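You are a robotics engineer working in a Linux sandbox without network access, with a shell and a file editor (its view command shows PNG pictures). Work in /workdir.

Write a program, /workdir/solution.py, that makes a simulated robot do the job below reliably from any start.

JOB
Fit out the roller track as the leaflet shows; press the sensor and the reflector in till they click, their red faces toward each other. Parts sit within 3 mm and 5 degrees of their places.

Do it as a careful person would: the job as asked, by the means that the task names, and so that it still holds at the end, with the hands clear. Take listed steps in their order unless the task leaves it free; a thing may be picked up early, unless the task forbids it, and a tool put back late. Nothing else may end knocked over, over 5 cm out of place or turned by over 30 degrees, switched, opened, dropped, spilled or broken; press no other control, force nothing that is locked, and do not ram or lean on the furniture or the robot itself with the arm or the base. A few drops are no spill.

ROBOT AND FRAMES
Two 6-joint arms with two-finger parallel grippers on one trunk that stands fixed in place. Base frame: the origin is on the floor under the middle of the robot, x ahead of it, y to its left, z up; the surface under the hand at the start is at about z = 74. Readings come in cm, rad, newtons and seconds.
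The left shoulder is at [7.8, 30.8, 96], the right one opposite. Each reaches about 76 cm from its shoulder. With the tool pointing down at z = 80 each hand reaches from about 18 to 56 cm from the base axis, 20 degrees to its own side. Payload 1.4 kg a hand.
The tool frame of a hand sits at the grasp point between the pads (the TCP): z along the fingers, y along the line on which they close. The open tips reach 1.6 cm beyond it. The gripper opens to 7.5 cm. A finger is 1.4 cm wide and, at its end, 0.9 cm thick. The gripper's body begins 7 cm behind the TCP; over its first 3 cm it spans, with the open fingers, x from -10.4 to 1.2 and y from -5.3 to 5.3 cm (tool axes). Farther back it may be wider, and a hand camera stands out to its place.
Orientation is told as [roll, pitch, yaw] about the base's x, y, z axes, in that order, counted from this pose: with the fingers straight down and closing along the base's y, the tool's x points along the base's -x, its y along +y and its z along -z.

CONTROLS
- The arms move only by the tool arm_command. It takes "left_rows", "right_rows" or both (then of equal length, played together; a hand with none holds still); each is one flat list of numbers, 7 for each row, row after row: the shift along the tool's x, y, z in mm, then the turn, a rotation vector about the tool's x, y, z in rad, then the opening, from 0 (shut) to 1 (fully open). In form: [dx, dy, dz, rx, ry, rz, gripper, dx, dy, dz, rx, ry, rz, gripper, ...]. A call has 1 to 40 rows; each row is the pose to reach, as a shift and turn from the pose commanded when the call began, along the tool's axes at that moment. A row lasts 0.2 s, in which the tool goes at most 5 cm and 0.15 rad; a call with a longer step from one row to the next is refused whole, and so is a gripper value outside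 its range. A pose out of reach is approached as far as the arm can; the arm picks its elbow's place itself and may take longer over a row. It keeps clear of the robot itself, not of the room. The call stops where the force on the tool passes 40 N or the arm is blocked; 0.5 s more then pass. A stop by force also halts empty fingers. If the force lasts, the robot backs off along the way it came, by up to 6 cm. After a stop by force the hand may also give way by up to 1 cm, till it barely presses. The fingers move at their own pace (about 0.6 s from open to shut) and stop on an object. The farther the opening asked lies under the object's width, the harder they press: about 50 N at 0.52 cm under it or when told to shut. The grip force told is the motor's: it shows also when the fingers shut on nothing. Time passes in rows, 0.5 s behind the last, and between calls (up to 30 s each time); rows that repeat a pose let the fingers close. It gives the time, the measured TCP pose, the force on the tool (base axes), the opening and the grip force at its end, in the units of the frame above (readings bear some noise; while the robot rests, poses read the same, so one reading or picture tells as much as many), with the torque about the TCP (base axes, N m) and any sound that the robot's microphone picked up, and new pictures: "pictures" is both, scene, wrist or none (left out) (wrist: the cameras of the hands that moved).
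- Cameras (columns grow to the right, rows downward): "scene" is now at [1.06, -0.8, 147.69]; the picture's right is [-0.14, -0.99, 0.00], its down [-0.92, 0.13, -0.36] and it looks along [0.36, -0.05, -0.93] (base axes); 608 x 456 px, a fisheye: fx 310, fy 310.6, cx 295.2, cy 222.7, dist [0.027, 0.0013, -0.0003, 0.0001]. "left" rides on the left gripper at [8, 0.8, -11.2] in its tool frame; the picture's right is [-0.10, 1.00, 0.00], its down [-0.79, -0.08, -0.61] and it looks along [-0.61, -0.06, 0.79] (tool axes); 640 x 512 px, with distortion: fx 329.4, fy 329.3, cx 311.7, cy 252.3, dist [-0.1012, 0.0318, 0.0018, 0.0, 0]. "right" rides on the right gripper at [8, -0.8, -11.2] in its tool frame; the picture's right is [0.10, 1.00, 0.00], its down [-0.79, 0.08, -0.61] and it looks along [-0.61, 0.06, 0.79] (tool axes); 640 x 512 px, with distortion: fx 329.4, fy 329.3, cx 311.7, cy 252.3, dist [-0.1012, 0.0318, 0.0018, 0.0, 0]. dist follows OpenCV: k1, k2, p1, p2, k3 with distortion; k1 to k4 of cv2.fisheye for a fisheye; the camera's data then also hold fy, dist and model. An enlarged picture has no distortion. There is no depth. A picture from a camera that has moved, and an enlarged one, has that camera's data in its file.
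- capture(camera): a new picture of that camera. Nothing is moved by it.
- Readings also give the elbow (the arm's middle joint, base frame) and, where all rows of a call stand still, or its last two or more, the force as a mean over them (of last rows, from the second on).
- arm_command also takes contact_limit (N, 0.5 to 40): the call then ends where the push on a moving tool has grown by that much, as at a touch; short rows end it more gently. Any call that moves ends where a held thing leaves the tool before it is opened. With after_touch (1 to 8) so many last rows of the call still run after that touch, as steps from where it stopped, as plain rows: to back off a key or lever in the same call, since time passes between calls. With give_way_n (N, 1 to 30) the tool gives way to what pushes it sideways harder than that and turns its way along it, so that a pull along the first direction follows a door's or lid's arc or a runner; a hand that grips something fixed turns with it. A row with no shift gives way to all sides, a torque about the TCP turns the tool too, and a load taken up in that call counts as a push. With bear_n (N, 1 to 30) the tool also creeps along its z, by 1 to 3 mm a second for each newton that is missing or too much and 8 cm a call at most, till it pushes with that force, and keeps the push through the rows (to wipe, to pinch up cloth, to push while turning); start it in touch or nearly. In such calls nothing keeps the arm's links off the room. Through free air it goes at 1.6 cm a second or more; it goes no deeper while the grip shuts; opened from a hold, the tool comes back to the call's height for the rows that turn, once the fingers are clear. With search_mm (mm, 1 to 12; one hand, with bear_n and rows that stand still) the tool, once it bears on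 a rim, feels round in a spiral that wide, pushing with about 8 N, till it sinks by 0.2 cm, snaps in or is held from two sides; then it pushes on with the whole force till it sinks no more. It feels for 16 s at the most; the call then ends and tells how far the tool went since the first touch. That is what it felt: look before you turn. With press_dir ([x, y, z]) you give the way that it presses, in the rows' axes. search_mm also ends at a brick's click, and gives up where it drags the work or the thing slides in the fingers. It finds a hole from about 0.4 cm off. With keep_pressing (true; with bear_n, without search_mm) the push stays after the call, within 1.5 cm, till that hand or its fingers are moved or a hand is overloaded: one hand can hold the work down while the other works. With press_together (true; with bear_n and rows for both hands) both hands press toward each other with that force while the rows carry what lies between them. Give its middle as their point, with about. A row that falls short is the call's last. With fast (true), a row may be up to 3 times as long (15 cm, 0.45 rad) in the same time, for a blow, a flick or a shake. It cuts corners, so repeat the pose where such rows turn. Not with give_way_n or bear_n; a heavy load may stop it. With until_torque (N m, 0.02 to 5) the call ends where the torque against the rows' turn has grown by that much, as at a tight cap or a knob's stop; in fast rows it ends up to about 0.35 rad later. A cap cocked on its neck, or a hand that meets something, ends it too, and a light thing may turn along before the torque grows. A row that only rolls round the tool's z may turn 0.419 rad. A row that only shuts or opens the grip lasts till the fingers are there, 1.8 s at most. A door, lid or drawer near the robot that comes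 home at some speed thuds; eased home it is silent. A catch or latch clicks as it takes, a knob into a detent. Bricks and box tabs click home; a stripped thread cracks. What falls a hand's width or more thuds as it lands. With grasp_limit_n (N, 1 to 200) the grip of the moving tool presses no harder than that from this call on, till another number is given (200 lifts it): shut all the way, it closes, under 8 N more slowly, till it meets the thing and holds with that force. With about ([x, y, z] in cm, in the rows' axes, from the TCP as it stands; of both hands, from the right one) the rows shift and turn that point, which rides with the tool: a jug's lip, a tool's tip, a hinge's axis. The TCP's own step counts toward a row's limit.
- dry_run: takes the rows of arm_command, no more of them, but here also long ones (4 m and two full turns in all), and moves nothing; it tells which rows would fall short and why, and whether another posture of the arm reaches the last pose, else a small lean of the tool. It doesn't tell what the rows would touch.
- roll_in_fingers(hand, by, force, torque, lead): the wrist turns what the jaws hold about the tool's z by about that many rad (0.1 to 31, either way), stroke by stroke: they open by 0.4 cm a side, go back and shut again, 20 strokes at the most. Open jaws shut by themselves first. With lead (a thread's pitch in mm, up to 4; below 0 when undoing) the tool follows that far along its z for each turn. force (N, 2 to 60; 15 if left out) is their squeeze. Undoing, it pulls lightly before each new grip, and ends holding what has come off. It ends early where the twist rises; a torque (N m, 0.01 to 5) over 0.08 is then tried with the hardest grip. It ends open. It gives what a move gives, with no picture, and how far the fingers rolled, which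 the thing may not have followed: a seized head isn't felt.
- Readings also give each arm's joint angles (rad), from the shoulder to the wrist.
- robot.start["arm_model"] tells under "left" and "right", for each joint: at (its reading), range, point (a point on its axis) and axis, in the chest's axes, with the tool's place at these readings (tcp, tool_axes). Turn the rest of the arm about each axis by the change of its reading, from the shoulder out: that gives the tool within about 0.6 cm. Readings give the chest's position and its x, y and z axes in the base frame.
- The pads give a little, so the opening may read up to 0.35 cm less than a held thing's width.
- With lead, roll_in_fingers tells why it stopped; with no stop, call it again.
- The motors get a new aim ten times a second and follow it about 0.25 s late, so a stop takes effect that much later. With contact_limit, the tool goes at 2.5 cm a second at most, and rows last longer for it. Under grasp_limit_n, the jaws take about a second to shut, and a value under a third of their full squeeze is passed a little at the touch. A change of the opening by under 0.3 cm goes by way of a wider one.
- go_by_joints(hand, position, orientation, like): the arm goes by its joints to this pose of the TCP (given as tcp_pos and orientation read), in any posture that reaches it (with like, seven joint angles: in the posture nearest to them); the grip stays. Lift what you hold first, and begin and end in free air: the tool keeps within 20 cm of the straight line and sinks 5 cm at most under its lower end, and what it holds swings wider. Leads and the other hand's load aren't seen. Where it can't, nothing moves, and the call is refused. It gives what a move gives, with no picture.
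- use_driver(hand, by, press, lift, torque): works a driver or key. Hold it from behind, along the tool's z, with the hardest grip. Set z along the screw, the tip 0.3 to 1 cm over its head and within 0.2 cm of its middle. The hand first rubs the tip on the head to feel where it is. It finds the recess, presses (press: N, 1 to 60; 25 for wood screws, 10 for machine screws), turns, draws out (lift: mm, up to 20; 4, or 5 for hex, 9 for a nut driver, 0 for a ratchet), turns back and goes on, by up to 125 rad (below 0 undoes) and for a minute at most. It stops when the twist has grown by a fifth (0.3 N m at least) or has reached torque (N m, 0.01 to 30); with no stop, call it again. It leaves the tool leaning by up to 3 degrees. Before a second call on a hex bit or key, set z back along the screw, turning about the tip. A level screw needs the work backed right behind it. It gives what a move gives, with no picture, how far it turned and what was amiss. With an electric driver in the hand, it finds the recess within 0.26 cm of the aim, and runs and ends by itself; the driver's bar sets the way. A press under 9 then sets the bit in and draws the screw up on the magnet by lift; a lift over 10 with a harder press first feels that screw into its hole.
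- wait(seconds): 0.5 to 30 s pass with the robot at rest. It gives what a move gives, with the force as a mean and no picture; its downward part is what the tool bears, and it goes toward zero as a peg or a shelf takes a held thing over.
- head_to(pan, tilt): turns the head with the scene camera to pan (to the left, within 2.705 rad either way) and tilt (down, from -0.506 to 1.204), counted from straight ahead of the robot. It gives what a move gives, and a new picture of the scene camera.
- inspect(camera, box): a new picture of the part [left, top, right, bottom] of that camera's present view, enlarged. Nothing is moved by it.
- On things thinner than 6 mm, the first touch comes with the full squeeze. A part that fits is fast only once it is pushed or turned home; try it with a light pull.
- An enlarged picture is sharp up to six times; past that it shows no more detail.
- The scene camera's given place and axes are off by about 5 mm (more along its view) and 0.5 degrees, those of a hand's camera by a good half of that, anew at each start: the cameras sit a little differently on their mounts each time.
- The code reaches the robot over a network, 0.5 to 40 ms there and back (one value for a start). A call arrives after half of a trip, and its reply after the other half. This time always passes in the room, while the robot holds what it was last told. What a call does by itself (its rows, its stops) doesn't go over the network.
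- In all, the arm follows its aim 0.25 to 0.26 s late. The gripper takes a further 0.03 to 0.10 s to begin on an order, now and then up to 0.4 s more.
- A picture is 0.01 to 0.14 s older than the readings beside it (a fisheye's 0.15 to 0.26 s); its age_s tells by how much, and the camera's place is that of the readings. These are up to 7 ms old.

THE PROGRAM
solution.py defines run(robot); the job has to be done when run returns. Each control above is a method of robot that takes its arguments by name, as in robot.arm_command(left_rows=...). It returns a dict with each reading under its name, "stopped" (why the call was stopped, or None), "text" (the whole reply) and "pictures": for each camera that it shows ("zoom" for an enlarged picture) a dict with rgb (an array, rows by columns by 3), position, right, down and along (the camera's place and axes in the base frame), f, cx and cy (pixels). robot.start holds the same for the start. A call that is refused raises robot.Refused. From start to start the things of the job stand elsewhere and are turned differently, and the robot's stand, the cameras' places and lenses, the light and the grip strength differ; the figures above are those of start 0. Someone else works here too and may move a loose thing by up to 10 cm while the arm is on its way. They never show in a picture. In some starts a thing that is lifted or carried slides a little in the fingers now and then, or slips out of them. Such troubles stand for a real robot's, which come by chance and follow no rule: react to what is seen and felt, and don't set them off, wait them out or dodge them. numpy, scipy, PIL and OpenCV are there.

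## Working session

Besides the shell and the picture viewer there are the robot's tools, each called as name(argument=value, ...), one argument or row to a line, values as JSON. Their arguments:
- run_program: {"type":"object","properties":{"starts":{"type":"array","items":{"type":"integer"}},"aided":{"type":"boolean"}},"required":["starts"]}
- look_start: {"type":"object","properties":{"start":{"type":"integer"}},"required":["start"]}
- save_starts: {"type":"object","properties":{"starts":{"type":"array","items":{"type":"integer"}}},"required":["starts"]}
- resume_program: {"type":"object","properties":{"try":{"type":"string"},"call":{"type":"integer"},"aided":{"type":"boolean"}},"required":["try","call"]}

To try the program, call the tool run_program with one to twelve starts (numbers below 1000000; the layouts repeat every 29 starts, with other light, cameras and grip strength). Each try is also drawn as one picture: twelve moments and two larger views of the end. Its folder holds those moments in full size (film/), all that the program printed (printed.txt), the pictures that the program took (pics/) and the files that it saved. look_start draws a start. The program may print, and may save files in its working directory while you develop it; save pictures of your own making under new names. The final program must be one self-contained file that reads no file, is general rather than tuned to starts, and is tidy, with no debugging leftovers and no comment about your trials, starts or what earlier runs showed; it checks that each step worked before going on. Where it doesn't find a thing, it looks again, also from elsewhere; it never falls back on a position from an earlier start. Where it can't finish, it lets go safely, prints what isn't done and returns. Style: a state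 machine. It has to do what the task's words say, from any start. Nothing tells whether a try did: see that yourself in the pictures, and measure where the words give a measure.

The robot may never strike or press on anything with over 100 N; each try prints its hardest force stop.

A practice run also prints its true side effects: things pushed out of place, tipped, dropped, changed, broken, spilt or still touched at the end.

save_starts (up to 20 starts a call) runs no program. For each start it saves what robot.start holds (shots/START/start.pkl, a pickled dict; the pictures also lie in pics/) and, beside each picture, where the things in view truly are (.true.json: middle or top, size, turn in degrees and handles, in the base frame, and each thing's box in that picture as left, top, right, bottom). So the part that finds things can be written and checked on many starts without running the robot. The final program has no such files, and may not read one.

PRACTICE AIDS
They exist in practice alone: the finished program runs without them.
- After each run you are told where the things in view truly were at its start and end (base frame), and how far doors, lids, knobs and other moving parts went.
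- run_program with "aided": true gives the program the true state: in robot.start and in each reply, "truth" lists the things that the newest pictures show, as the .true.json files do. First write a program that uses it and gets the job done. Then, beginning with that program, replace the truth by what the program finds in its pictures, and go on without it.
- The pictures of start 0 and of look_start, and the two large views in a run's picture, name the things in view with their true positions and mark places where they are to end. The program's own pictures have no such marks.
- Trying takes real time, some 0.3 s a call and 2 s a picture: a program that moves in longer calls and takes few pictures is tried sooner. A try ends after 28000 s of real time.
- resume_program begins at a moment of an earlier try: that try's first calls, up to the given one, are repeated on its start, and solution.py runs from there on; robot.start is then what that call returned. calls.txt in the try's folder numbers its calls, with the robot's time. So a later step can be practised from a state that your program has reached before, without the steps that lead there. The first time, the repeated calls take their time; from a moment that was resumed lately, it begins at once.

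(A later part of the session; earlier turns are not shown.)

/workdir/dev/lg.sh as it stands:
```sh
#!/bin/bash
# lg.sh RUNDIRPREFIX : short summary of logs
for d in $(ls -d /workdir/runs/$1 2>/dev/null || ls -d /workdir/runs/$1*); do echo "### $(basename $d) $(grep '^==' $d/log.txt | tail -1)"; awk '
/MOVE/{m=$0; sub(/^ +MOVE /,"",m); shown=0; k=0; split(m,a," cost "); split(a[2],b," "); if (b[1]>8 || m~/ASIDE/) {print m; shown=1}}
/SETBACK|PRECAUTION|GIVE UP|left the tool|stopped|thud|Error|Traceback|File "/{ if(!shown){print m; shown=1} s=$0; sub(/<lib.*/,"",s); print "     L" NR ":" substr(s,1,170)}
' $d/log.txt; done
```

run_program(
  starts=[0,3,7,11,13,14],
)

```text
start 0: the program ran to its end; ended at 974 s after 558 calls; force stops 0; side effects: none; picture: runs/027_start0/film.png
truly, at the start (base frame, cm): steel roller middle [35.5, 14.8, 75.7], turned -90.0 degrees; steel roller middle [35.5, 35.0, 75.1], turned -111.0 degrees; brake roller middle [47.5, 32.6, 75.6], turned 32.0 degrees; steel roller middle [41.7, -4.2, 75.9], turned 169.0 degrees; steel roller middle [57.3, 14.8, 75.4], turned -73.0 degrees; brake roller middle [26.7, 8.7, 75.1], turned 4.0 degrees; steel roller middle [48.6, 16.1, 75.7], turned -11.0 degrees; side guide middle [43.8, -38.7, 74.9], turned 0.0 degrees; side guide middle [40.9, -43.8, 74.9], turned 0.0 degrees; end stop middle [49.7, -49.8, 77.6], turned -90.0 degrees; light sensor middle [38.0, -34.3, 76.1], turned -129.0 degrees; reflector middle [49.1, -32.8, 76.4], turned 150.0 degrees; pallet box middle [35.5, 45.6, 75.8], turned -90.0 degrees; pallet box middle [35.5, 50.8, 75.8], turned -90.0 degrees; pallet box middle [35.5, 56.0, 75.8], turned -90.0 degrees; pallet box middle [35.5, 61.2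, 75.8], turned -90.0 degrees
truly, at the end (base frame, cm): steel roller middle [39.8, -22.0, 78.5], turned -90.0 degrees; steel roller middle [39.7, 2.0, 78.5], turned -90.0 degrees; brake roller middle [39.7, -6.0, 78.5], turned 90.0 degrees; steel roller middle [39.9, -14.0, 78.5], turned 90.0 degrees; steel roller middle [39.8, -2.0, 78.5], turned -90.0 degrees; brake roller middle [39.7, -18.0, 78.5], turned -90.0 degrees; steel roller middle [39.7, -10.0, 78.5], turned 90.0 degrees; side guide middle [44.9, -10.0, 80.4], turned 90.0 degrees; side guide middle [34.5, -9.9, 80.4], turned 90.0 degrees; end stop middle [39.6, -25.6, 79.8], turned -90.0 degrees; light sensor middle [32.0, -22.0, 81.5], turned -90.0 degrees; reflector middle [47.0, -22.0, 81.8], turned -90.0 degrees; solenoid valve middle [13.5, -75.0, 76.3], turned -90.0 degrees; blanking block middle [23.5, -75.0, 75.7], turned -90.0 degrees; solenoid valve middle [13.5, -83.0, 76.3], turned -90.0 degrees; pallet box middle [35.5, 56.0, 75.8], turned -90.0 degrees
The roller track is fitted out.

start 3: the program ran to its end; ended at 959 s after 551 calls; force stops 0; side effects: none; picture: runs/027_start3/film.png
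truly, at the start (base frame, cm): steel roller middle [34.9, 2.8, 75.9], turned 15.0 degrees; steel roller middle [31.1, 43.1, 75.6], turned -176.0 degrees; brake roller middle [28.9, 19.3, 75.1], turned -72.0 degrees; steel roller middle [30.5, 34.4, 75.7], turned -90.0 degrees; steel roller middle [42.1, 41.6, 75.7], turned -172.0 degrees; brake roller middle [48.5, 15.9, 75.1], turned 174.0 degrees; side guide middle [41.6, -26.5, 74.9], turned 0.0 degrees; side guide middle [45.9, -32.1, 74.9], turned -172.0 degrees; end stop middle [44.7, -39.8, 77.6], turned -90.0 degrees; light sensor middle [52.5, -45.5, 76.1], turned -74.0 degrees; reflector middle [28.3, -45.2, 76.4], turned -80.0 degrees; blanking block middle [18.5, -65.0, 75.7], turned -90.0 degrees; solenoid valve middle [28.5, -69.0, 76.3], turned -90.0 degrees; solenoid valve middle [8.5, -65.0, 76.3], turned -90.0 degrees; solenoid valve middle [18.5, -73.0, 76.3], turned -90.0 degrees; leaflet middle [59.2, -1.8, 87.3], turned -91.0 degrees
truly, at the end (base frame, cm): steel roller middle [34.7, -12.0, 78.5], turned 90.0 degrees; steel roller middle [34.7, 0.0, 78.5], turned 90.0 degrees; brake roller middle [34.6, 4.0, 78.5], turned -90.0 degrees; steel roller middle [34.7, 8.0, 78.5], turned -90.0 degrees; steel roller middle [34.7, 11.9, 78.5], turned -90.0 degrees; brake roller middle [34.6, -8.0, 78.5], turned 90.0 degrees; steel roller middle [34.6, -4.0, 78.5], turned -90.0 degrees; side guide middle [39.9, 0.0, 80.4], turned 90.0 degrees; side guide middle [29.5, 0.1, 80.4], turned -90.0 degrees; end stop middle [34.6, -15.6, 79.8], turned -90.0 degrees; light sensor middle [27.0, -12.0, 81.5], turned -90.0 degrees; reflector middle [42.0, -12.0, 81.8], turned -90.0 degrees; solenoid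 valve middle [8.5, -65.0, 76.3], turned -90.0 degrees; blanking block middle [18.5, -65.0, 75.7], turned -90.0 degrees; solenoid valve middle [8.5, -73.0, 76.3], turned -90.0 degrees; solenoid valve middle [18.5, -73.0, 76.3], turned -90.0 degrees
The roller track is fitted out.

start 7: the program ran to its end; ended at 608 s after 339 calls; force stops 0; side effects: none; picture: runs/027_start7/film.png
truly, at the start (base frame, cm): steel roller middle [36.3, 42.5, 75.6], turned 162.0 degrees; steel roller middle [70.2, 27.1, 75.1], turned 162.0 degrees; brake roller middle [38.3, 19.6, 75.1], turned 80.0 degrees; steel roller middle [40.5, 34.4, 75.7], turned -90.0 degrees; steel roller middle [52.6, 43.8, 75.4], turned 132.0 degrees; brake roller middle [46.9, 16.8, 75.9], turned 180.0 degrees; steel roller middle [54.1, 28.0, 75.7], turned 0.0 degrees; side guide middle [51.2, -27.7, 74.9], turned 1.0 degrees; side guide middle [50.2, -32.8, 74.9], turned 6.0 degrees; end stop middle [54.7, -39.8, 77.6], turned -90.0 degrees; light sensor middle [34.3, -13.1, 76.1], turned -134.0 degrees; pallet box middle [40.5, 55.6, 75.8], turned -90.0 degrees; leaflet middle [66.2, -3.2, 87.3], turned -90.0 degrees; pallet box middle [40.5, 60.8, 75.8], turned -90.0 degrees
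truly, at the end (base frame, cm): steel roller middle [44.7, -12.0, 78.5], turned 90.0 degrees; steel roller middle [75.5, 27.8, 75.1], turned 121.0 degrees; brake roller middle [44.8, -8.1, 78.5], turned 90.0 degrees; steel roller middle [44.7, 11.9, 78.5], turned -90.0 degrees; steel roller middle [44.7, -0.1, 78.5], turned 90.0 degrees; brake roller middle [44.6, 4.0, 78.5], turned 90.0 degrees; steel roller middle [44.8, 8.0, 78.5], turned 90.0 degrees; side guide middle [51.2, -27.7, 74.9], turned 1.0 degrees; side guide middle [50.2, -32.8, 74.9], turned 6.0 degrees; end stop middle [54.7, -39.8, 77.6], turned -90.0 degrees; light sensor middle [34.3, -13.1, 76.1], turned -134.0 degrees; reflector middle [32.9, -41.4, 76.4], turned -133.0 degrees; solenoid valve middle [18.5, -65.0, 76.3], turned -90.0 degrees; solenoid valve middle [18.5, -73.0, 76.3], turned -90.0 degrees; blanking block middle [28.5, -65.0, 75.7], turned -90.0 degrees; solenoid valve middle [28.5, -73.0, 76.3], turned -90.0 degrees
Setback: the steel roller is not where it was seen.
Setback: no steel roller can be gripped.
Giving up: no steel roller can be gripped.
Not fitted: 1 x steel roller, 2 x side guide, 1 x end stop, 1 x sensor, 1 x reflector.

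start 11: the program ran to its end; ended at 1010 s after 559 calls; force stops 0; side effects: none; picture: runs/027_start11/film.png
truly, at the start (base frame, cm): steel roller middle [42.7, 1.4, 75.9], turned 162.0 degrees; steel roller middle [52.6, 20.8, 75.8], turned 7.0 degrees; brake roller middle [42.7, 20.1, 75.1], turned -79.0 degrees; steel roller middle [40.5, 34.4, 75.7], turned -90.0 degrees; steel roller middle [66.5, 23.6, 75.1], turned 118.0 degrees; brake roller middle [40.5, 29.6, 75.7], turned -90.0 degrees; steel roller middle [31.7, 46.5, 75.1], turned -42.0 degrees; side guide middle [48.7, -27.2, 74.9], turned 0.0 degrees; side guide middle [57.5, -34.4, 74.9], turned 0.0 degrees; end stop middle [54.7, -39.8, 77.6], turned -90.0 degrees; light sensor middle [55.3, -21.7, 76.1], turned 115.0 degrees; reflector middle [55.0, -46.0, 76.4], turned -110.0 degrees; blanking block middle [28.5, -65.0, 75.7], turned -90.0 degrees; solenoid valve middle [18.5, -65.0, 76.3], turned -90.0 degrees; solenoid valve middle [38.5, -69.0, 76.3], turned -90.0 degrees; solenoid valve middle [28.5, -73.0, 76.3], turned -90.0 degrees
truly, at the end (base frame, cm): steel roller middle [44.7, -12.0, 78.5], turned 90.0 degrees; steel roller middle [44.7, -4.0, 78.5], turned 90.0 degrees; brake roller middle [44.8, -8.0, 78.5], turned -90.0 degrees; steel roller middle [44.7, 12.0, 78.5], turned -90.0 degrees; steel roller middle [44.8, 8.0, 78.5], turned 90.0 degrees; brake roller middle [44.6, 4.0, 78.5], turned -90.0 degrees; steel roller middle [44.7, 0.0, 78.5], turned -90.0 degrees; side guide middle [39.5, 0.0, 80.4], turned 90.0 degrees; side guide middle [49.9, 0.1, 80.4], turned 90.0 degrees; end stop middle [44.7, -15.5, 79.8], turned -90.0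 degrees; light sensor middle [37.0, -12.0, 81.5], turned -90.0 degrees; reflector middle [52.0, -12.0, 81.8], turned -90.0 degrees; solenoid valve middle [18.5, -65.0, 76.3], turned -90.0 degrees; solenoid valve middle [18.5, -73.0, 76.3], turned -90.0 degrees; blanking block middle [28.5, -65.0, 75.7], turned -90.0 degrees; solenoid valve middle [28.5, -73.0, 76.3], turned -90.0 degrees
The roller track is fitted out.

start 13: the program ran to its end; ended at 934 s after 546 calls; force stops 0; side effects: none; picture: runs/027_start13/film.png
truly, at the start (base frame, cm): steel roller middle [58.1, 32.4, 75.7], turned -78.0 degrees; steel roller middle [32.1, 26.6, 75.1], turned 171.0 degrees; steel roller middle [40.5, 34.4, 75.7], turned -90.0 degrees; steel roller middle [55.1, 19.4, 75.4], turned 24.0 degrees; brake roller middle [40.2, 42.9, 75.6], turned -144.0 degrees; steel roller middle [44.8, 10.6, 75.9], turned -146.0 degrees; side guide middle [51.2, -27.6, 74.9], turned -2.0 degrees; side guide middle [57.2, -33.4, 74.9], turned 2.0 degrees; end stop middle [54.7, -39.8, 77.6], turned -90.0 degrees; light sensor middle [33.8, -46.1, 76.1], turned -23.0 degrees; reflector middle [46.7, -46.2, 76.4], turned -93.0 degrees; blanking block middle [28.5, -65.0, 75.7], turned -90.0 degrees; solenoid valve middle [38.5, -69.0, 76.3], turned -90.0 degrees; solenoid valve middle [28.5, -73.0, 76.3], turned -90.0 degrees; pallet box middle [40.5, 55.6, 75.8], turned -90.0 degrees
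truly, at the end (base frame, cm): steel roller middle [44.8, 8.0, 78.5], turned -90.0 degrees; steel roller middle [44.9, -12.0, 78.5], turned 90.0 degrees; brake roller middle [44.7, -8.0, 78.5], turned -90.0 degrees; steel roller middle [44.7, 0.0, 78.5], turned -90.0 degrees; steel roller middle [44.8, 12.0, 78.5], turned 90.0 degrees; brake roller middle [44.6, 4.0, 78.5], turned -90.0 degrees; steel roller middle [44.8, -4.0, 78.5], turned -90.0 degrees; side guide middle [39.5, 0.0, 80.4], turned 90.0 degrees; side guide middle [49.9, 0.1, 80.4], turned 90.0 degrees; end stop middle [44.7, -15.5, 79.8], turned -90.0 degrees; light sensor middle [37.0, -12.0, 81.5], turned -90.0 degrees; reflector middle [52.0, -12.0, 81.8], turned -90.0 degrees; solenoid valve middle [18.5, -65.0, 76.3], turned -90.0 degrees; solenoid valve middle [18.5, -73.0, 76.3], turned -90.0 degrees; blanking block middle [28.5, -65.0, 75.7], turned -90.0 degrees; solenoid valve middle [28.5, -73.0, 76.3], turned -90.0 degrees
The roller track is fitted out.

start 14: the program ran to its end; ended at 1106 s after 621 calls; force stops 0; side effects: none; picture: runs/027_start14/film.png
truly, at the start (base frame, cm): steel roller middle [47.1, 20.6, 75.1], turned 13.0 degrees; steel roller middle [23.2, 47.4, 75.1], turned 156.0 degrees; brake roller middle [46.7, 50.1, 75.1], turned -116.0 degrees; steel roller middle [36.4, 18.9, 75.9], turned 7.0 degrees; steel roller middle [38.2, 48.0, 75.6], turned 176.0 degrees; brake roller middle [57.7, 33.6, 75.1], turned 14.0 degrees; steel roller middle [36.5, 33.0, 75.7], turned 154.0 degrees; side guide middle [42.0, -22.2, 74.9], turned -1.0 degrees; side guide middle [40.2, -29.2, 74.9], turned 170.0 degrees; end stop middle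 [44.7, -34.8, 77.6], turned -90.0 degrees; light sensor middle [23.9, -19.3, 76.1], turned -4.0 degrees; reflector middle [56.7, -38.1, 76.4], turned -153.0 degrees; leaflet middle [59.0, 4.0, 87.3], turned -90.0 degrees
truly, at the end (base frame, cm): steel roller middle [34.7, 13.0, 78.5], turned 90.0 degrees; steel roller middle [34.6, 17.0, 78.5], turned 90.0 degrees; brake roller middle [34.6, -3.1, 78.5], turned -90.0 degrees; steel roller middle [34.6, 0.9, 78.5], turned -90.0 degrees; steel roller middle [34.7, -7.1, 78.5], turned 90.0 degrees; brake roller middle [34.8, 9.0, 78.5], turned 90.0 degrees; steel roller middle [34.6, 4.9, 78.5], turned 90.0 degrees; side guide middle [39.9, 5.0, 80.4], turned 90.0 degrees; side guide middle [29.5, 5.0, 80.4], turned -90.0 degrees; end stop middle [34.6, -10.6, 79.8], turned -90.0 degrees; light sensor middle [27.0, -7.0, 81.5], turned -90.0 degrees; reflector middle [42.0, -7.0, 81.8], turned -90.0 degrees; solenoid valve middle [8.5, -60.0, 76.3], turned -90.0 degrees; solenoid valve middle [8.5, -68.0, 76.3], turned -90.0 degrees; blanking block middle [18.5, -60.0, 75.7], turned -90.0 degrees; solenoid valve middle [18.5, -68.0, 76.3], turned -90.0 degrees
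Setback: the end stop does not sit right.
The roller track is fitted out.
```

```bash
cd /workdir; dev/lg.sh 027
```

```text
### 027_start0 == finish call 558 t 974 real 706
steel roller right from [2.0 7.1 1.9] to [24.1 -31.6 1.1] ASIDE cost 21.0 tilt 23/22 spin -6 pad [-3.3 0.0] depth 1.40 gap 0.25/1.30
     L35:  # PRECAUTION ('new grip', 
steel roller right from [2.0 7.1 1.9] to [24.1 -31.6 1.1] ASIDE cost 21.4 tilt 26/22 spin -13 pad [-2.5 0.0] depth 1.75 gap 0.80/1.30
sensor right from [-1.5 -23.2 2.6] to [-7.4 -10.7 6.2] cost 0.1 tilt 0/0 spin 0 pad [0.0 0.0] depth 0.96 gap 1.30/0.80
     L816:  # PRECAUTION look at the reflector
### 027_start11 == finish call 559 t 1010 real 742
steel roller right from [-2.1 2.7 1.9] to [-8.1 -30.6 1.1] ASIDE cost 18.5 tilt 16/15 spin 6 pad [3.3 0.0] depth 1.25 gap 0.50/1.30
steel roller left from [21.9 24.8 1.1] to [0.0 9.3 4.5] cost 19.4 tilt 32/29 spin -13 pad [3.3 0.0] depth 1.75 gap 0.50/0.50
### 027_start13 == finish call 546 t 934 real 707
steel roller left from [0.1 11.9 1.9] to [4.6 47.0 1.1] ASIDE cost 14.2 tilt 22/22 spin 0 pad [0.0 0.0] depth 1.25 gap 0.25/1.30
### 027_start14 == finish call 621 t 1105 real 800
steel roller left from [1.7 15.2 1.9] to [21.1 43.0 1.1] ASIDE cost 11.1 tilt 15/15 spin 0 pad [2.5 0.0] depth 1.10 gap 1.30/1.30
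end stop right from [10.2 -38.6 4.9] to [0.0 -14.3 5.8] cost 0.0 tilt 0/0 spin 0 pad [0.0 0.0] depth 0.21 gap 1.30/1.30
     L736:  # SETBACK the end stop does not sit right
end stop right from [-0.3 -14.2 6.8] to [0.0 -14.3 5.8] cost 0.3 tilt 8/0 spin 0 pad [0.0 0.0] depth 0.21 gap 0.80/1.30
     L749:  # PRECAUTION look again
sensor left from [-10.8 -22.7 2.6] to [-7.4 -10.7 6.2] cost 1.9 tilt 22/22 spin 0 pad [0.0 -0.3] depth 2.02 gap 1.30/1.30
     L837:  # PRECAUTION ('seek', 
sensor left from [-10.6 -22.7 2.2] to [-7.4 -10.7 6.2] cost 3.1 tilt 41/37 spin -3 pad [0.0 -0.9] depth 2.36 gap 1.30/1.30
     L852:  # PRECAUTION ('seek', 
### 027_start3 == finish call 551 t 958 real 709
steel roller left from [0.2 4.1 1.9] to [16.3 47.0 1.1] ASIDE cost 11.6 tilt 22/22 spin 0 pad [0.0 0.0] depth 1.75 gap 0.80/1.30
brake roller left from [13.8 17.2 1.1] to [0.0 -6.7 4.5] cost 17.9 tilt 20/0 spin -19 pad [-1.6 0.0] depth 1.55 gap 0.25/1.30
### 027_start7 == finish call 339 t 607 real 472
steel roller right from [0.0 -2.7 4.5] to [0.0 -10.7 4.5] cost 41.3 tilt 7/7 spin 0 pad [0.0 0.0] depth 0.95 gap 0.50/0.50
steel roller left from [25.5 28.4 1.1] to [0.0 -2.7 4.5] cost 33.4 tilt 27/7 spin 25 pad [-2.5 0.0] depth 1.55 gap 0.12/0.50
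     L501:  # PRECAUTION ('seek', 
     L505:  # SETBACK the steel roller is not where it was seen
     L512:  # SETBACK no steel roller can be gripped
     L518:  # GIVE UP no steel roller can be gripped
```

```bash
cd /workdir; sed -n 488,518p runs/027_start7/log.txt | cut -c1-190; echo; sed -n 708,760p runs/027_start14/log.txt | cut -c1-190;  sed -n 826,870p runs/027_start14/log.txt | cut -c1-190
```

```text
  c314 r n13  at[-0.24 -10.77 10.23] lag[0.16 0.08 0.50] w3.22 F[0 0 -1] 
== check call 314 t 562 real 404
  f107 locate e0.76 p1.00 s0.33 at[-0.01 -0.04 0.05][-0.0 -0.1 0.1] sd[0.008 0.005 0.010]
  f108 part steel roller e0.84 p1.00 s0.72 at[0.05 -10.68 4.50][-0.0 0.1 0.0] sd[0.037 0.010 0.053]
  # placed [-0.05 -0.02 -0.03][0.0 -0.1 -0.0]
== choose call 315 t 562 real 406
  MOVE steel roller left from [25.5 28.4 1.1] to [0.0 -2.7 4.5] cost 33.4 tilt 27/7 spin 25 pad [-2.5 0.0] depth 1.55 gap 0.12/0.50
== approach call 315 t 562 real 408
  c316 r n20  at[-39.93 -54.41 25.50] lag[0.15 0.26 0.08] w3.22 F[1 -5 2] 
  c317 l n31  at[22.75 32.38 9.06] lag[-0.02 -0.22 -0.28] w2.44 F[8 0 -0] 
  f109 locate e0.58 p1.00 s0.14 at[0.29 -0.02 -0.23][0.4 -0.3 -0.2] sd[0.048 0.031 0.075]
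  f110 part steel roller e0.09 p0.11 s0.82 at[26.93 28.30 2.25][-0.2 0.3 69.9] sd[0.169 0.248 0.334]
== seek call 318 t 576 real 415
  # PRECAUTION ('seek', <lib.Part object at 0x7f0ab3e3bb70>)
  c319 l n32  at[19.05 30.54 10.83] lag[0.06 0.14 0.42] w7.50 F[4 -1 0] 
  f111 locate e0.72 p1.00 s0.08 at[0.30 0.07 0.11][-0.1 -0.2 0.2] sd[0.041 0.015 0.161]
  f112 part steel roller e0.04 p0.00 s1.00 at[25.43 28.45 1.05][0.0 -0.0 71.3] sd[0.095 0.186 0.060]
  # SETBACK the steel roller is not where it was seen
== survey call 320 t 584 real 421
  c321 l n21  at[-37.90 56.02 25.48] lag[-0.24 -0.16 0.25] w7.50 F[1 -4 -3] 
  f113 survey sid [5.4 -31.6 0.9] m0.77; sid [6.4 -26.4 0.9] m0.72; end [10.0 -38.5 5.0] m0.67; ste [30.8 29.1 1.1] m0.66; sen [-10.2 -12.0 2.6] m0.73; ref [-11.7 -40.2 2.9] m0.63
== calibrate call 330 t 592 real 441
== look_around call 330 t 592 real 441
== choose call 330 t 592 real 441
  # SETBACK no steel roller can be gripped
== survey call 330 t 592 real 446
  f114 survey sid [5.4 -31.6 0.9] m0.77; sid [6.4 -26.4 0.9] m0.73; end [10.0 -38.5 5.0] m0.67; ste [30.8 29.1 1.1] m0.66; sen [-10.2 -12.0 2.6] m0.73; ref [-11.7 -40.2 2.9] m0.64
== calibrate call 339 t 607 real 468
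== look_around call 339 t 607 real 468
== choose call 339 t 607 real 468
  # GIVE UP no steel roller can be gripped

  c447 r n6  at[0.00 -14.30 9.38] lag[-0.04 0.03 -0.19] w0.70 F[-0 -0 1] 
  c448 r n6  at[0.04 -14.25 9.10] lag[-0.08 -0.01 -0.20] w0.70 F[-1 -0 1] 
  c449 r n6  at[-0.05 -14.31 8.70] lag[-0.02 0.02 -0.11] w0.70 F[-0 0 0] 
  c450 r n6  at[-0.02 -14.29 8.42] lag[-0.02 0.02 -0.12] w0.70 F[0 1 1] 
  c451 r n6  at[-0.02 -14.28 8.04] lag[-0.02 0.01 -0.04] w0.70 F[1 -0 0] 
  c452 r n6  at[-0.03 -14.35 7.71] lag[-0.00 0.07 -0.02] w0.70 F[-1 -1 -0] 
  c453 r n6  at[-0.04 -14.26 7.45] lag[0.03 0.02 -0.06] w0.70 F[-4 -2 2] 
  c454 r n6  at[-0.03 -14.41 6.94] lag[0.03 0.15 0.16] w0.70 F[-3 -1 0] 
  # inserted [0.02 0.12 0.06][0.1 -0.1 -0.0]
  # inserted [0.02 0.12 0.06][0.1 -0.1 -0.0]
  # inserted [0.02 0.12 0.06][0.1 -0.1 -0.0]
  c455 r n4  at[-0.08 -14.29 6.93] lag[0.09 0.10 -0.03] w0.70 F[-0 -0 1] 
  c456 r n4  at[-0.09 -14.27 6.92] lag[0.16 0.08 -0.21] w0.70 F[0 -1 1] 
  c457 r n4  at[-0.06 -14.32 6.90] lag[0.17 0.12 -0.37] w0.70 F[-1 -1 2] 
  c458 r n3  at[-0.03 -14.33 6.88] lag[0.17 0.15 -0.51] w0.70 F[-2 -1 4] 
  c459 r n3  at[-0.05 -14.29 6.88] lag[0.21 0.12 -0.64] w0.70 F[-2 -1 4] 
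  c460 r n3  at[-0.04 -14.30 6.87] lag[0.22 0.14 -0.77] w0.70 F[-2 -2 4] 
  f153 locate e0.54 p1.00 s0.18 at[0.08 -0.01 -0.10][-0.0 -0.1 -0.2] sd[0.010 0.008 0.023]
  f154 held end stop e0.67 p0.65 s0.58 at[0.04 -14.30 5.60][0.0 -0.5 -0.2] sd[0.079 0.015 0.082]
  # seen [-0.04 0.00 0.15][-0.0 0.5 0.2]
== release call 461 t 817 real 611
  c462 r n3  at[-0.08 -14.29 7.01] lag[0.05 0.03 -0.20] w0.70 F[1 0 1] 
  c463 r n4  at[-0.08 -14.30 6.99] lag[0.05 0.03 -0.18] w3.41 F[0 -0 1] 
  c464 r n13  at[-0.17 -14.33 11.90] lag[0.15 0.06 0.40] w3.41 F[3 2 -1] 
== check call 464 t 824 real 614
  f155 locate e0.55 p1.00 s0.25 at[-0.05 0.00 0.15][0.1 0.0 0.1] sd[0.009 0.009 0.031]
  f156 part end stop e0.70 p0.95 s0.73 at[-0.10 -14.24 5.38][-0.9 -8.4 -0.1] sd[0.075 0.014 0.108]
  # placed [0.10 -0.06 0.37][0.9 8.4 0.1]
  # SETBACK the end stop does not sit right
== choose call 465 t 824 real 616
  MOVE end stop right from [-0.3 -14.2 6.8] to [0.0 -14.3 5.8] cost 0.3 tilt 8/0 spin 0 pad [0.0 0.0] depth 0.21 gap 0.80/1.30
== approach call 465 t 824 real 616
  c466 r n3  at[-0.19 -14.40 13.38] lag[0.10 0.13 0.44] w2.42 F[-0 -0 -2] 
  c467 r n4  at[-0.34 -14.27 13.77] lag[0.01 0.05 0.19] w2.42 F[-3 -3 -1] 
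  f157 locate e0.57 p1.00 s0.26 at[-0.06 0.06 0.09][0.1 -0.1 0.1] sd[0.012 0.009 0.033]
  f158 part end stop e0.65 p0.96 s0.73 at[-0.17 -14.24 5.50][-0.2 -7.1 -0.7] sd[0.190 0.017 0.242]
  f159 part sensor e0.00 p0.00 s0.00 at[-10.78 -22.69 1.00][0.0 -0.0 85.2] sd[0.400 0.400 0.060]
== grasp call 468 t 827 real 619
  c469 r n5  at[-0.34 -14.16 10.54] lag[-0.02 -0.02 -0.26] w3.41 F[-3 -3 1] 
  f160 locate e0.58 p1.00 s0.22 at[-0.05 0.05 0.02][0.2 -0.0 0.0] sd[0.012 0.008 0.027]
  f161 part end stop e0.66 p0.85 s0.76 at[-0.82 -14.27 5.82][-0.6 -13.6 -0.2] sd[0.062 0.012 0.072]
  # PRECAUTION look again
== choose call 470 t 830 real 622
  MOVE end stop right from [-1.1 -14.3 7.2] to [0.0 -14.3 5.8] cost 0.0 tilt 13/0 spin 0 pad [0.0 0.0] depth 0.21 gap 1.30/1.30
== approach call 470 t 830 real 622
  c471 r n4  at[-0.53 -14.28 14.46] lag[0.14 0.14 0.37] w3.41 F[-2 -1 -4] 
  c472 r n3  at[-1.17 -14.28 14.32] lag[-0.03 0.03 0.06] w3.41 F[4 3 0] 
  f162 locate e0.57 p1.00 s0.27 at[-0.00 0.04 0.09][0.1 -0.1 0.1] sd[0.018 0.009 0.035]
  f163 part end stop e0.62 p0.87 s0.80 at[-0.93 -14.29 6.37][-0.3 -16.5 -0.2] sd[0.061 0.014 0.065]
  f164 part sensor e0.00 p0.00 s0.00 at[-10.78 -22.69 1.00][0.0 -0.0 85.2] sd[0.400 0.400 0.060]
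== grasp call 473 t 833 real 625
  c474 r n5  at[-1.38 -14.26 11.13] lag[-0.03 0.01 -0.17] w3.41 F[2 1 2] 
  f165 locate e0.59 p1.00 s0.22 at[-0.05 0.03 -0.02][0.1 -0.0 0.1] sd[0.016 0.008 0.027]
== approach call 519 t 928 real 682
  c520 r n19  at[-28.67 -57.83 25.75] lag[0.20 0.01 0.20] w3.42 F[0 1 -2] 
  c521 l n30  at[-11.25 -22.69 11.71] lag[0.01 0.04 -0.20] w4.55 F[-3 15 -2] 
  f175 locate e0.64 p1.00 s0.29 at[0.06 -0.10 0.18][0.1 -0.4 0.2] sd[0.037 0.009 0.034]
  f176 part sensor e0.58 p0.93 s1.00 at[-10.46 -22.79 0.71][-2.9 0.6 85.4] sd[0.095 0.040 0.140]
== grasp call 522 t 940 real 689
  c523 l n7  at[-11.06 -22.49 6.81] lag[0.06 -0.08 0.19] w4.55 F[2 -6 -0] 
  f177 locate e0.03 p1.00 s0.26 at[0.07 -0.07 0.01][-0.0 -0.0 -0.1] sd[0.121 0.066 0.053]
  f178 locate e0.06 p1.00 s0.33 at[0.01 -0.02 -0.08][-0.3 0.2 -0.0] sd[0.088 0.040 0.034]
  f179 part sensor e0.02 p0.17 s1.00 at[-10.65 -22.60 1.01][-0.0 0.0 85.5] sd[0.192 0.095 0.132]
== seek call 525 t 943 real 692
  # PRECAUTION ('seek', <lib.Part object at 0x7f6bc8a1bee0>)
  c526 l n3  at[-11.15 -22.42 9.55] lag[0.16 -0.15 0.45] w4.55 F[-1 6 -2] 
  c527 l n32  at[-29.57 52.49 25.65] lag[0.04 0.24 -0.10] w4.55 F[-1 -3 -3] 
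  c528 r n17  at[-6.97 -21.16 14.42] lag[-0.05 0.00 -0.26] w7.48 F[2 -0 2] 
  f180 locate e0.62 p1.00 s0.43 at[-0.37 -0.16 -0.28][-0.5 0.5 0.2] sd[0.011 0.009 0.021]
  f181 part sensor e0.55 p0.74 s1.00 at[-10.55 -22.75 0.59][-4.0 -1.4 86.3] sd[0.028 0.046 0.304]
== choose call 529 t 956 real 698
  MOVE sensor left from [-10.6 -22.7 2.2] to [-7.4 -10.7 6.2] cost 3.1 tilt 41/37 spin -3 pad [0.0 -0.9] depth 2.36 gap 1.30/1.30
== approach call 529 t 956 real 698
  c530 r n17  at[-28.45 -57.81 24.99] lag[-0.01 -0.11 0.33] w7.48 F[0 1 -2] 
  c531 l n31  at[-11.35 -22.59 11.29] lag[0.05 -0.01 -0.23] w4.55 F[-1 -0 2] 
  f182 locate e0.09 p1.00 s0.39 at[0.16 -0.03 0.19][-0.0 -0.3 0.2] sd[0.119 0.035 0.045]
  f183 locate e0.15 p1.00 s0.47 at[0.17 -0.11 0.07][-0.2 -0.2 0.3] sd[0.074 0.020 0.026]
  f184 part sensor e0.03 p0.18 s1.00 at[-11.24 -22.79 0.99][0.0 0.0 86.4] sd[0.182 0.082 0.131]
== seek call 533 t 967 real 706
  # PRECAUTION ('seek', <lib.Part object at 0x7f6bc8a1bee0>)
  c534 l n31  at[-29.72 52.34 25.55] lag[-0.17 0.13 0.04] w4.55 F[1 -3 -2] 
  c535 r n34  at[-10.22 -20.20 14.31] lag[-0.01 -0.03 -0.17] w7.48 F[4 3 2] 
  f185 locate e0.63 p1.00 s0.14 at[-0.10 -0.22 -0.29][-0.4 0.1 0.1] sd[0.013 0.017 0.039]
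  f186 part sensor e0.63 p0.92 s1.00 at[-10.80 -22.71 1.00][0.0 -0.1 86.5] sd[0.035 0.023 0.058]
== choose call 536 t 983 real 713
  MOVE sensor right from [-10.8 -22.7 2.6] to [-7.4 -10.7 6.2] cost 3.2 tilt 0/0 spin 0 pad [0.0 0.0] depth 0.96 gap 1.30/0.80
== approach call 536 t 983 real 713
  c537 r n9  at[-10.93 -22.71 10.59] lag[0.13 -0.00 0.02] w4.58 F[-3 -2 -1] 
  f187 locate e0.57 p1.00 s0.14 at[0.12 -0.26 -0.08][0.1 0.4 -0.3] sd[0.027 0.026 0.078]
  f188 part sensor e0.62 p0.93 s1.00 at[-10.78 -22.73 0.99][0.1 -0.1 87.0] sd[0.026 0.037 0.057]
== grasp call 538 t 986 real 716
  c539 r n6  at[-10.72 -22.56 6.75] lag[0.06 -0.18 -0.14] w4.58 F[-1 0 1] 
  f189 locate e0.54 p1.00 s0.11 at[-0.08 0.09 0.08][0.2 0.1 0.1] sd[0.035 0.025 0.079]
  f190 part sensor e0.59 p0.93 s1.00 at[-10.75 -22.78 0.99][-0.1 -0.2 86.2] sd[0.017 0.041 0.055]
  c541 r n6  at[-10.67 -22.83 6.11] lag[-0.01 -0.07 -0.13] w4.58 F[-1 1 1] 
  c542 r n6  at[-10.76 -22.84 5.61] lag[0.03 -0.03 -0.24] w4.58 F[0 1 2] 
  c543 r n6  at[-10.62 -22.74 4.99] lag[-0.11 -0.09 -0.22] w4.58 F[-1 1 1] 
  c544 r n2  at[-10.75 -22.84 4.75] lag[-0.07 -0.02 -0.18] w4.58 F[-1 0 1] 
```

```bash
cd /workdir && ls && wc -l src/*
```

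```text
build.py
dev
pics
runs
shots
solution.py
src
start0
tools
   100 src/10_geometry.py
   215 src/20_shapes.py
   348 src/30_vision.py
   257 src/40_arm.py
    56 src/45_head.py
   319 src/50_bench.py
   257 src/60_plan.py
   473 src/70_job.py
    66 src/devlog.py
  2091 total
```

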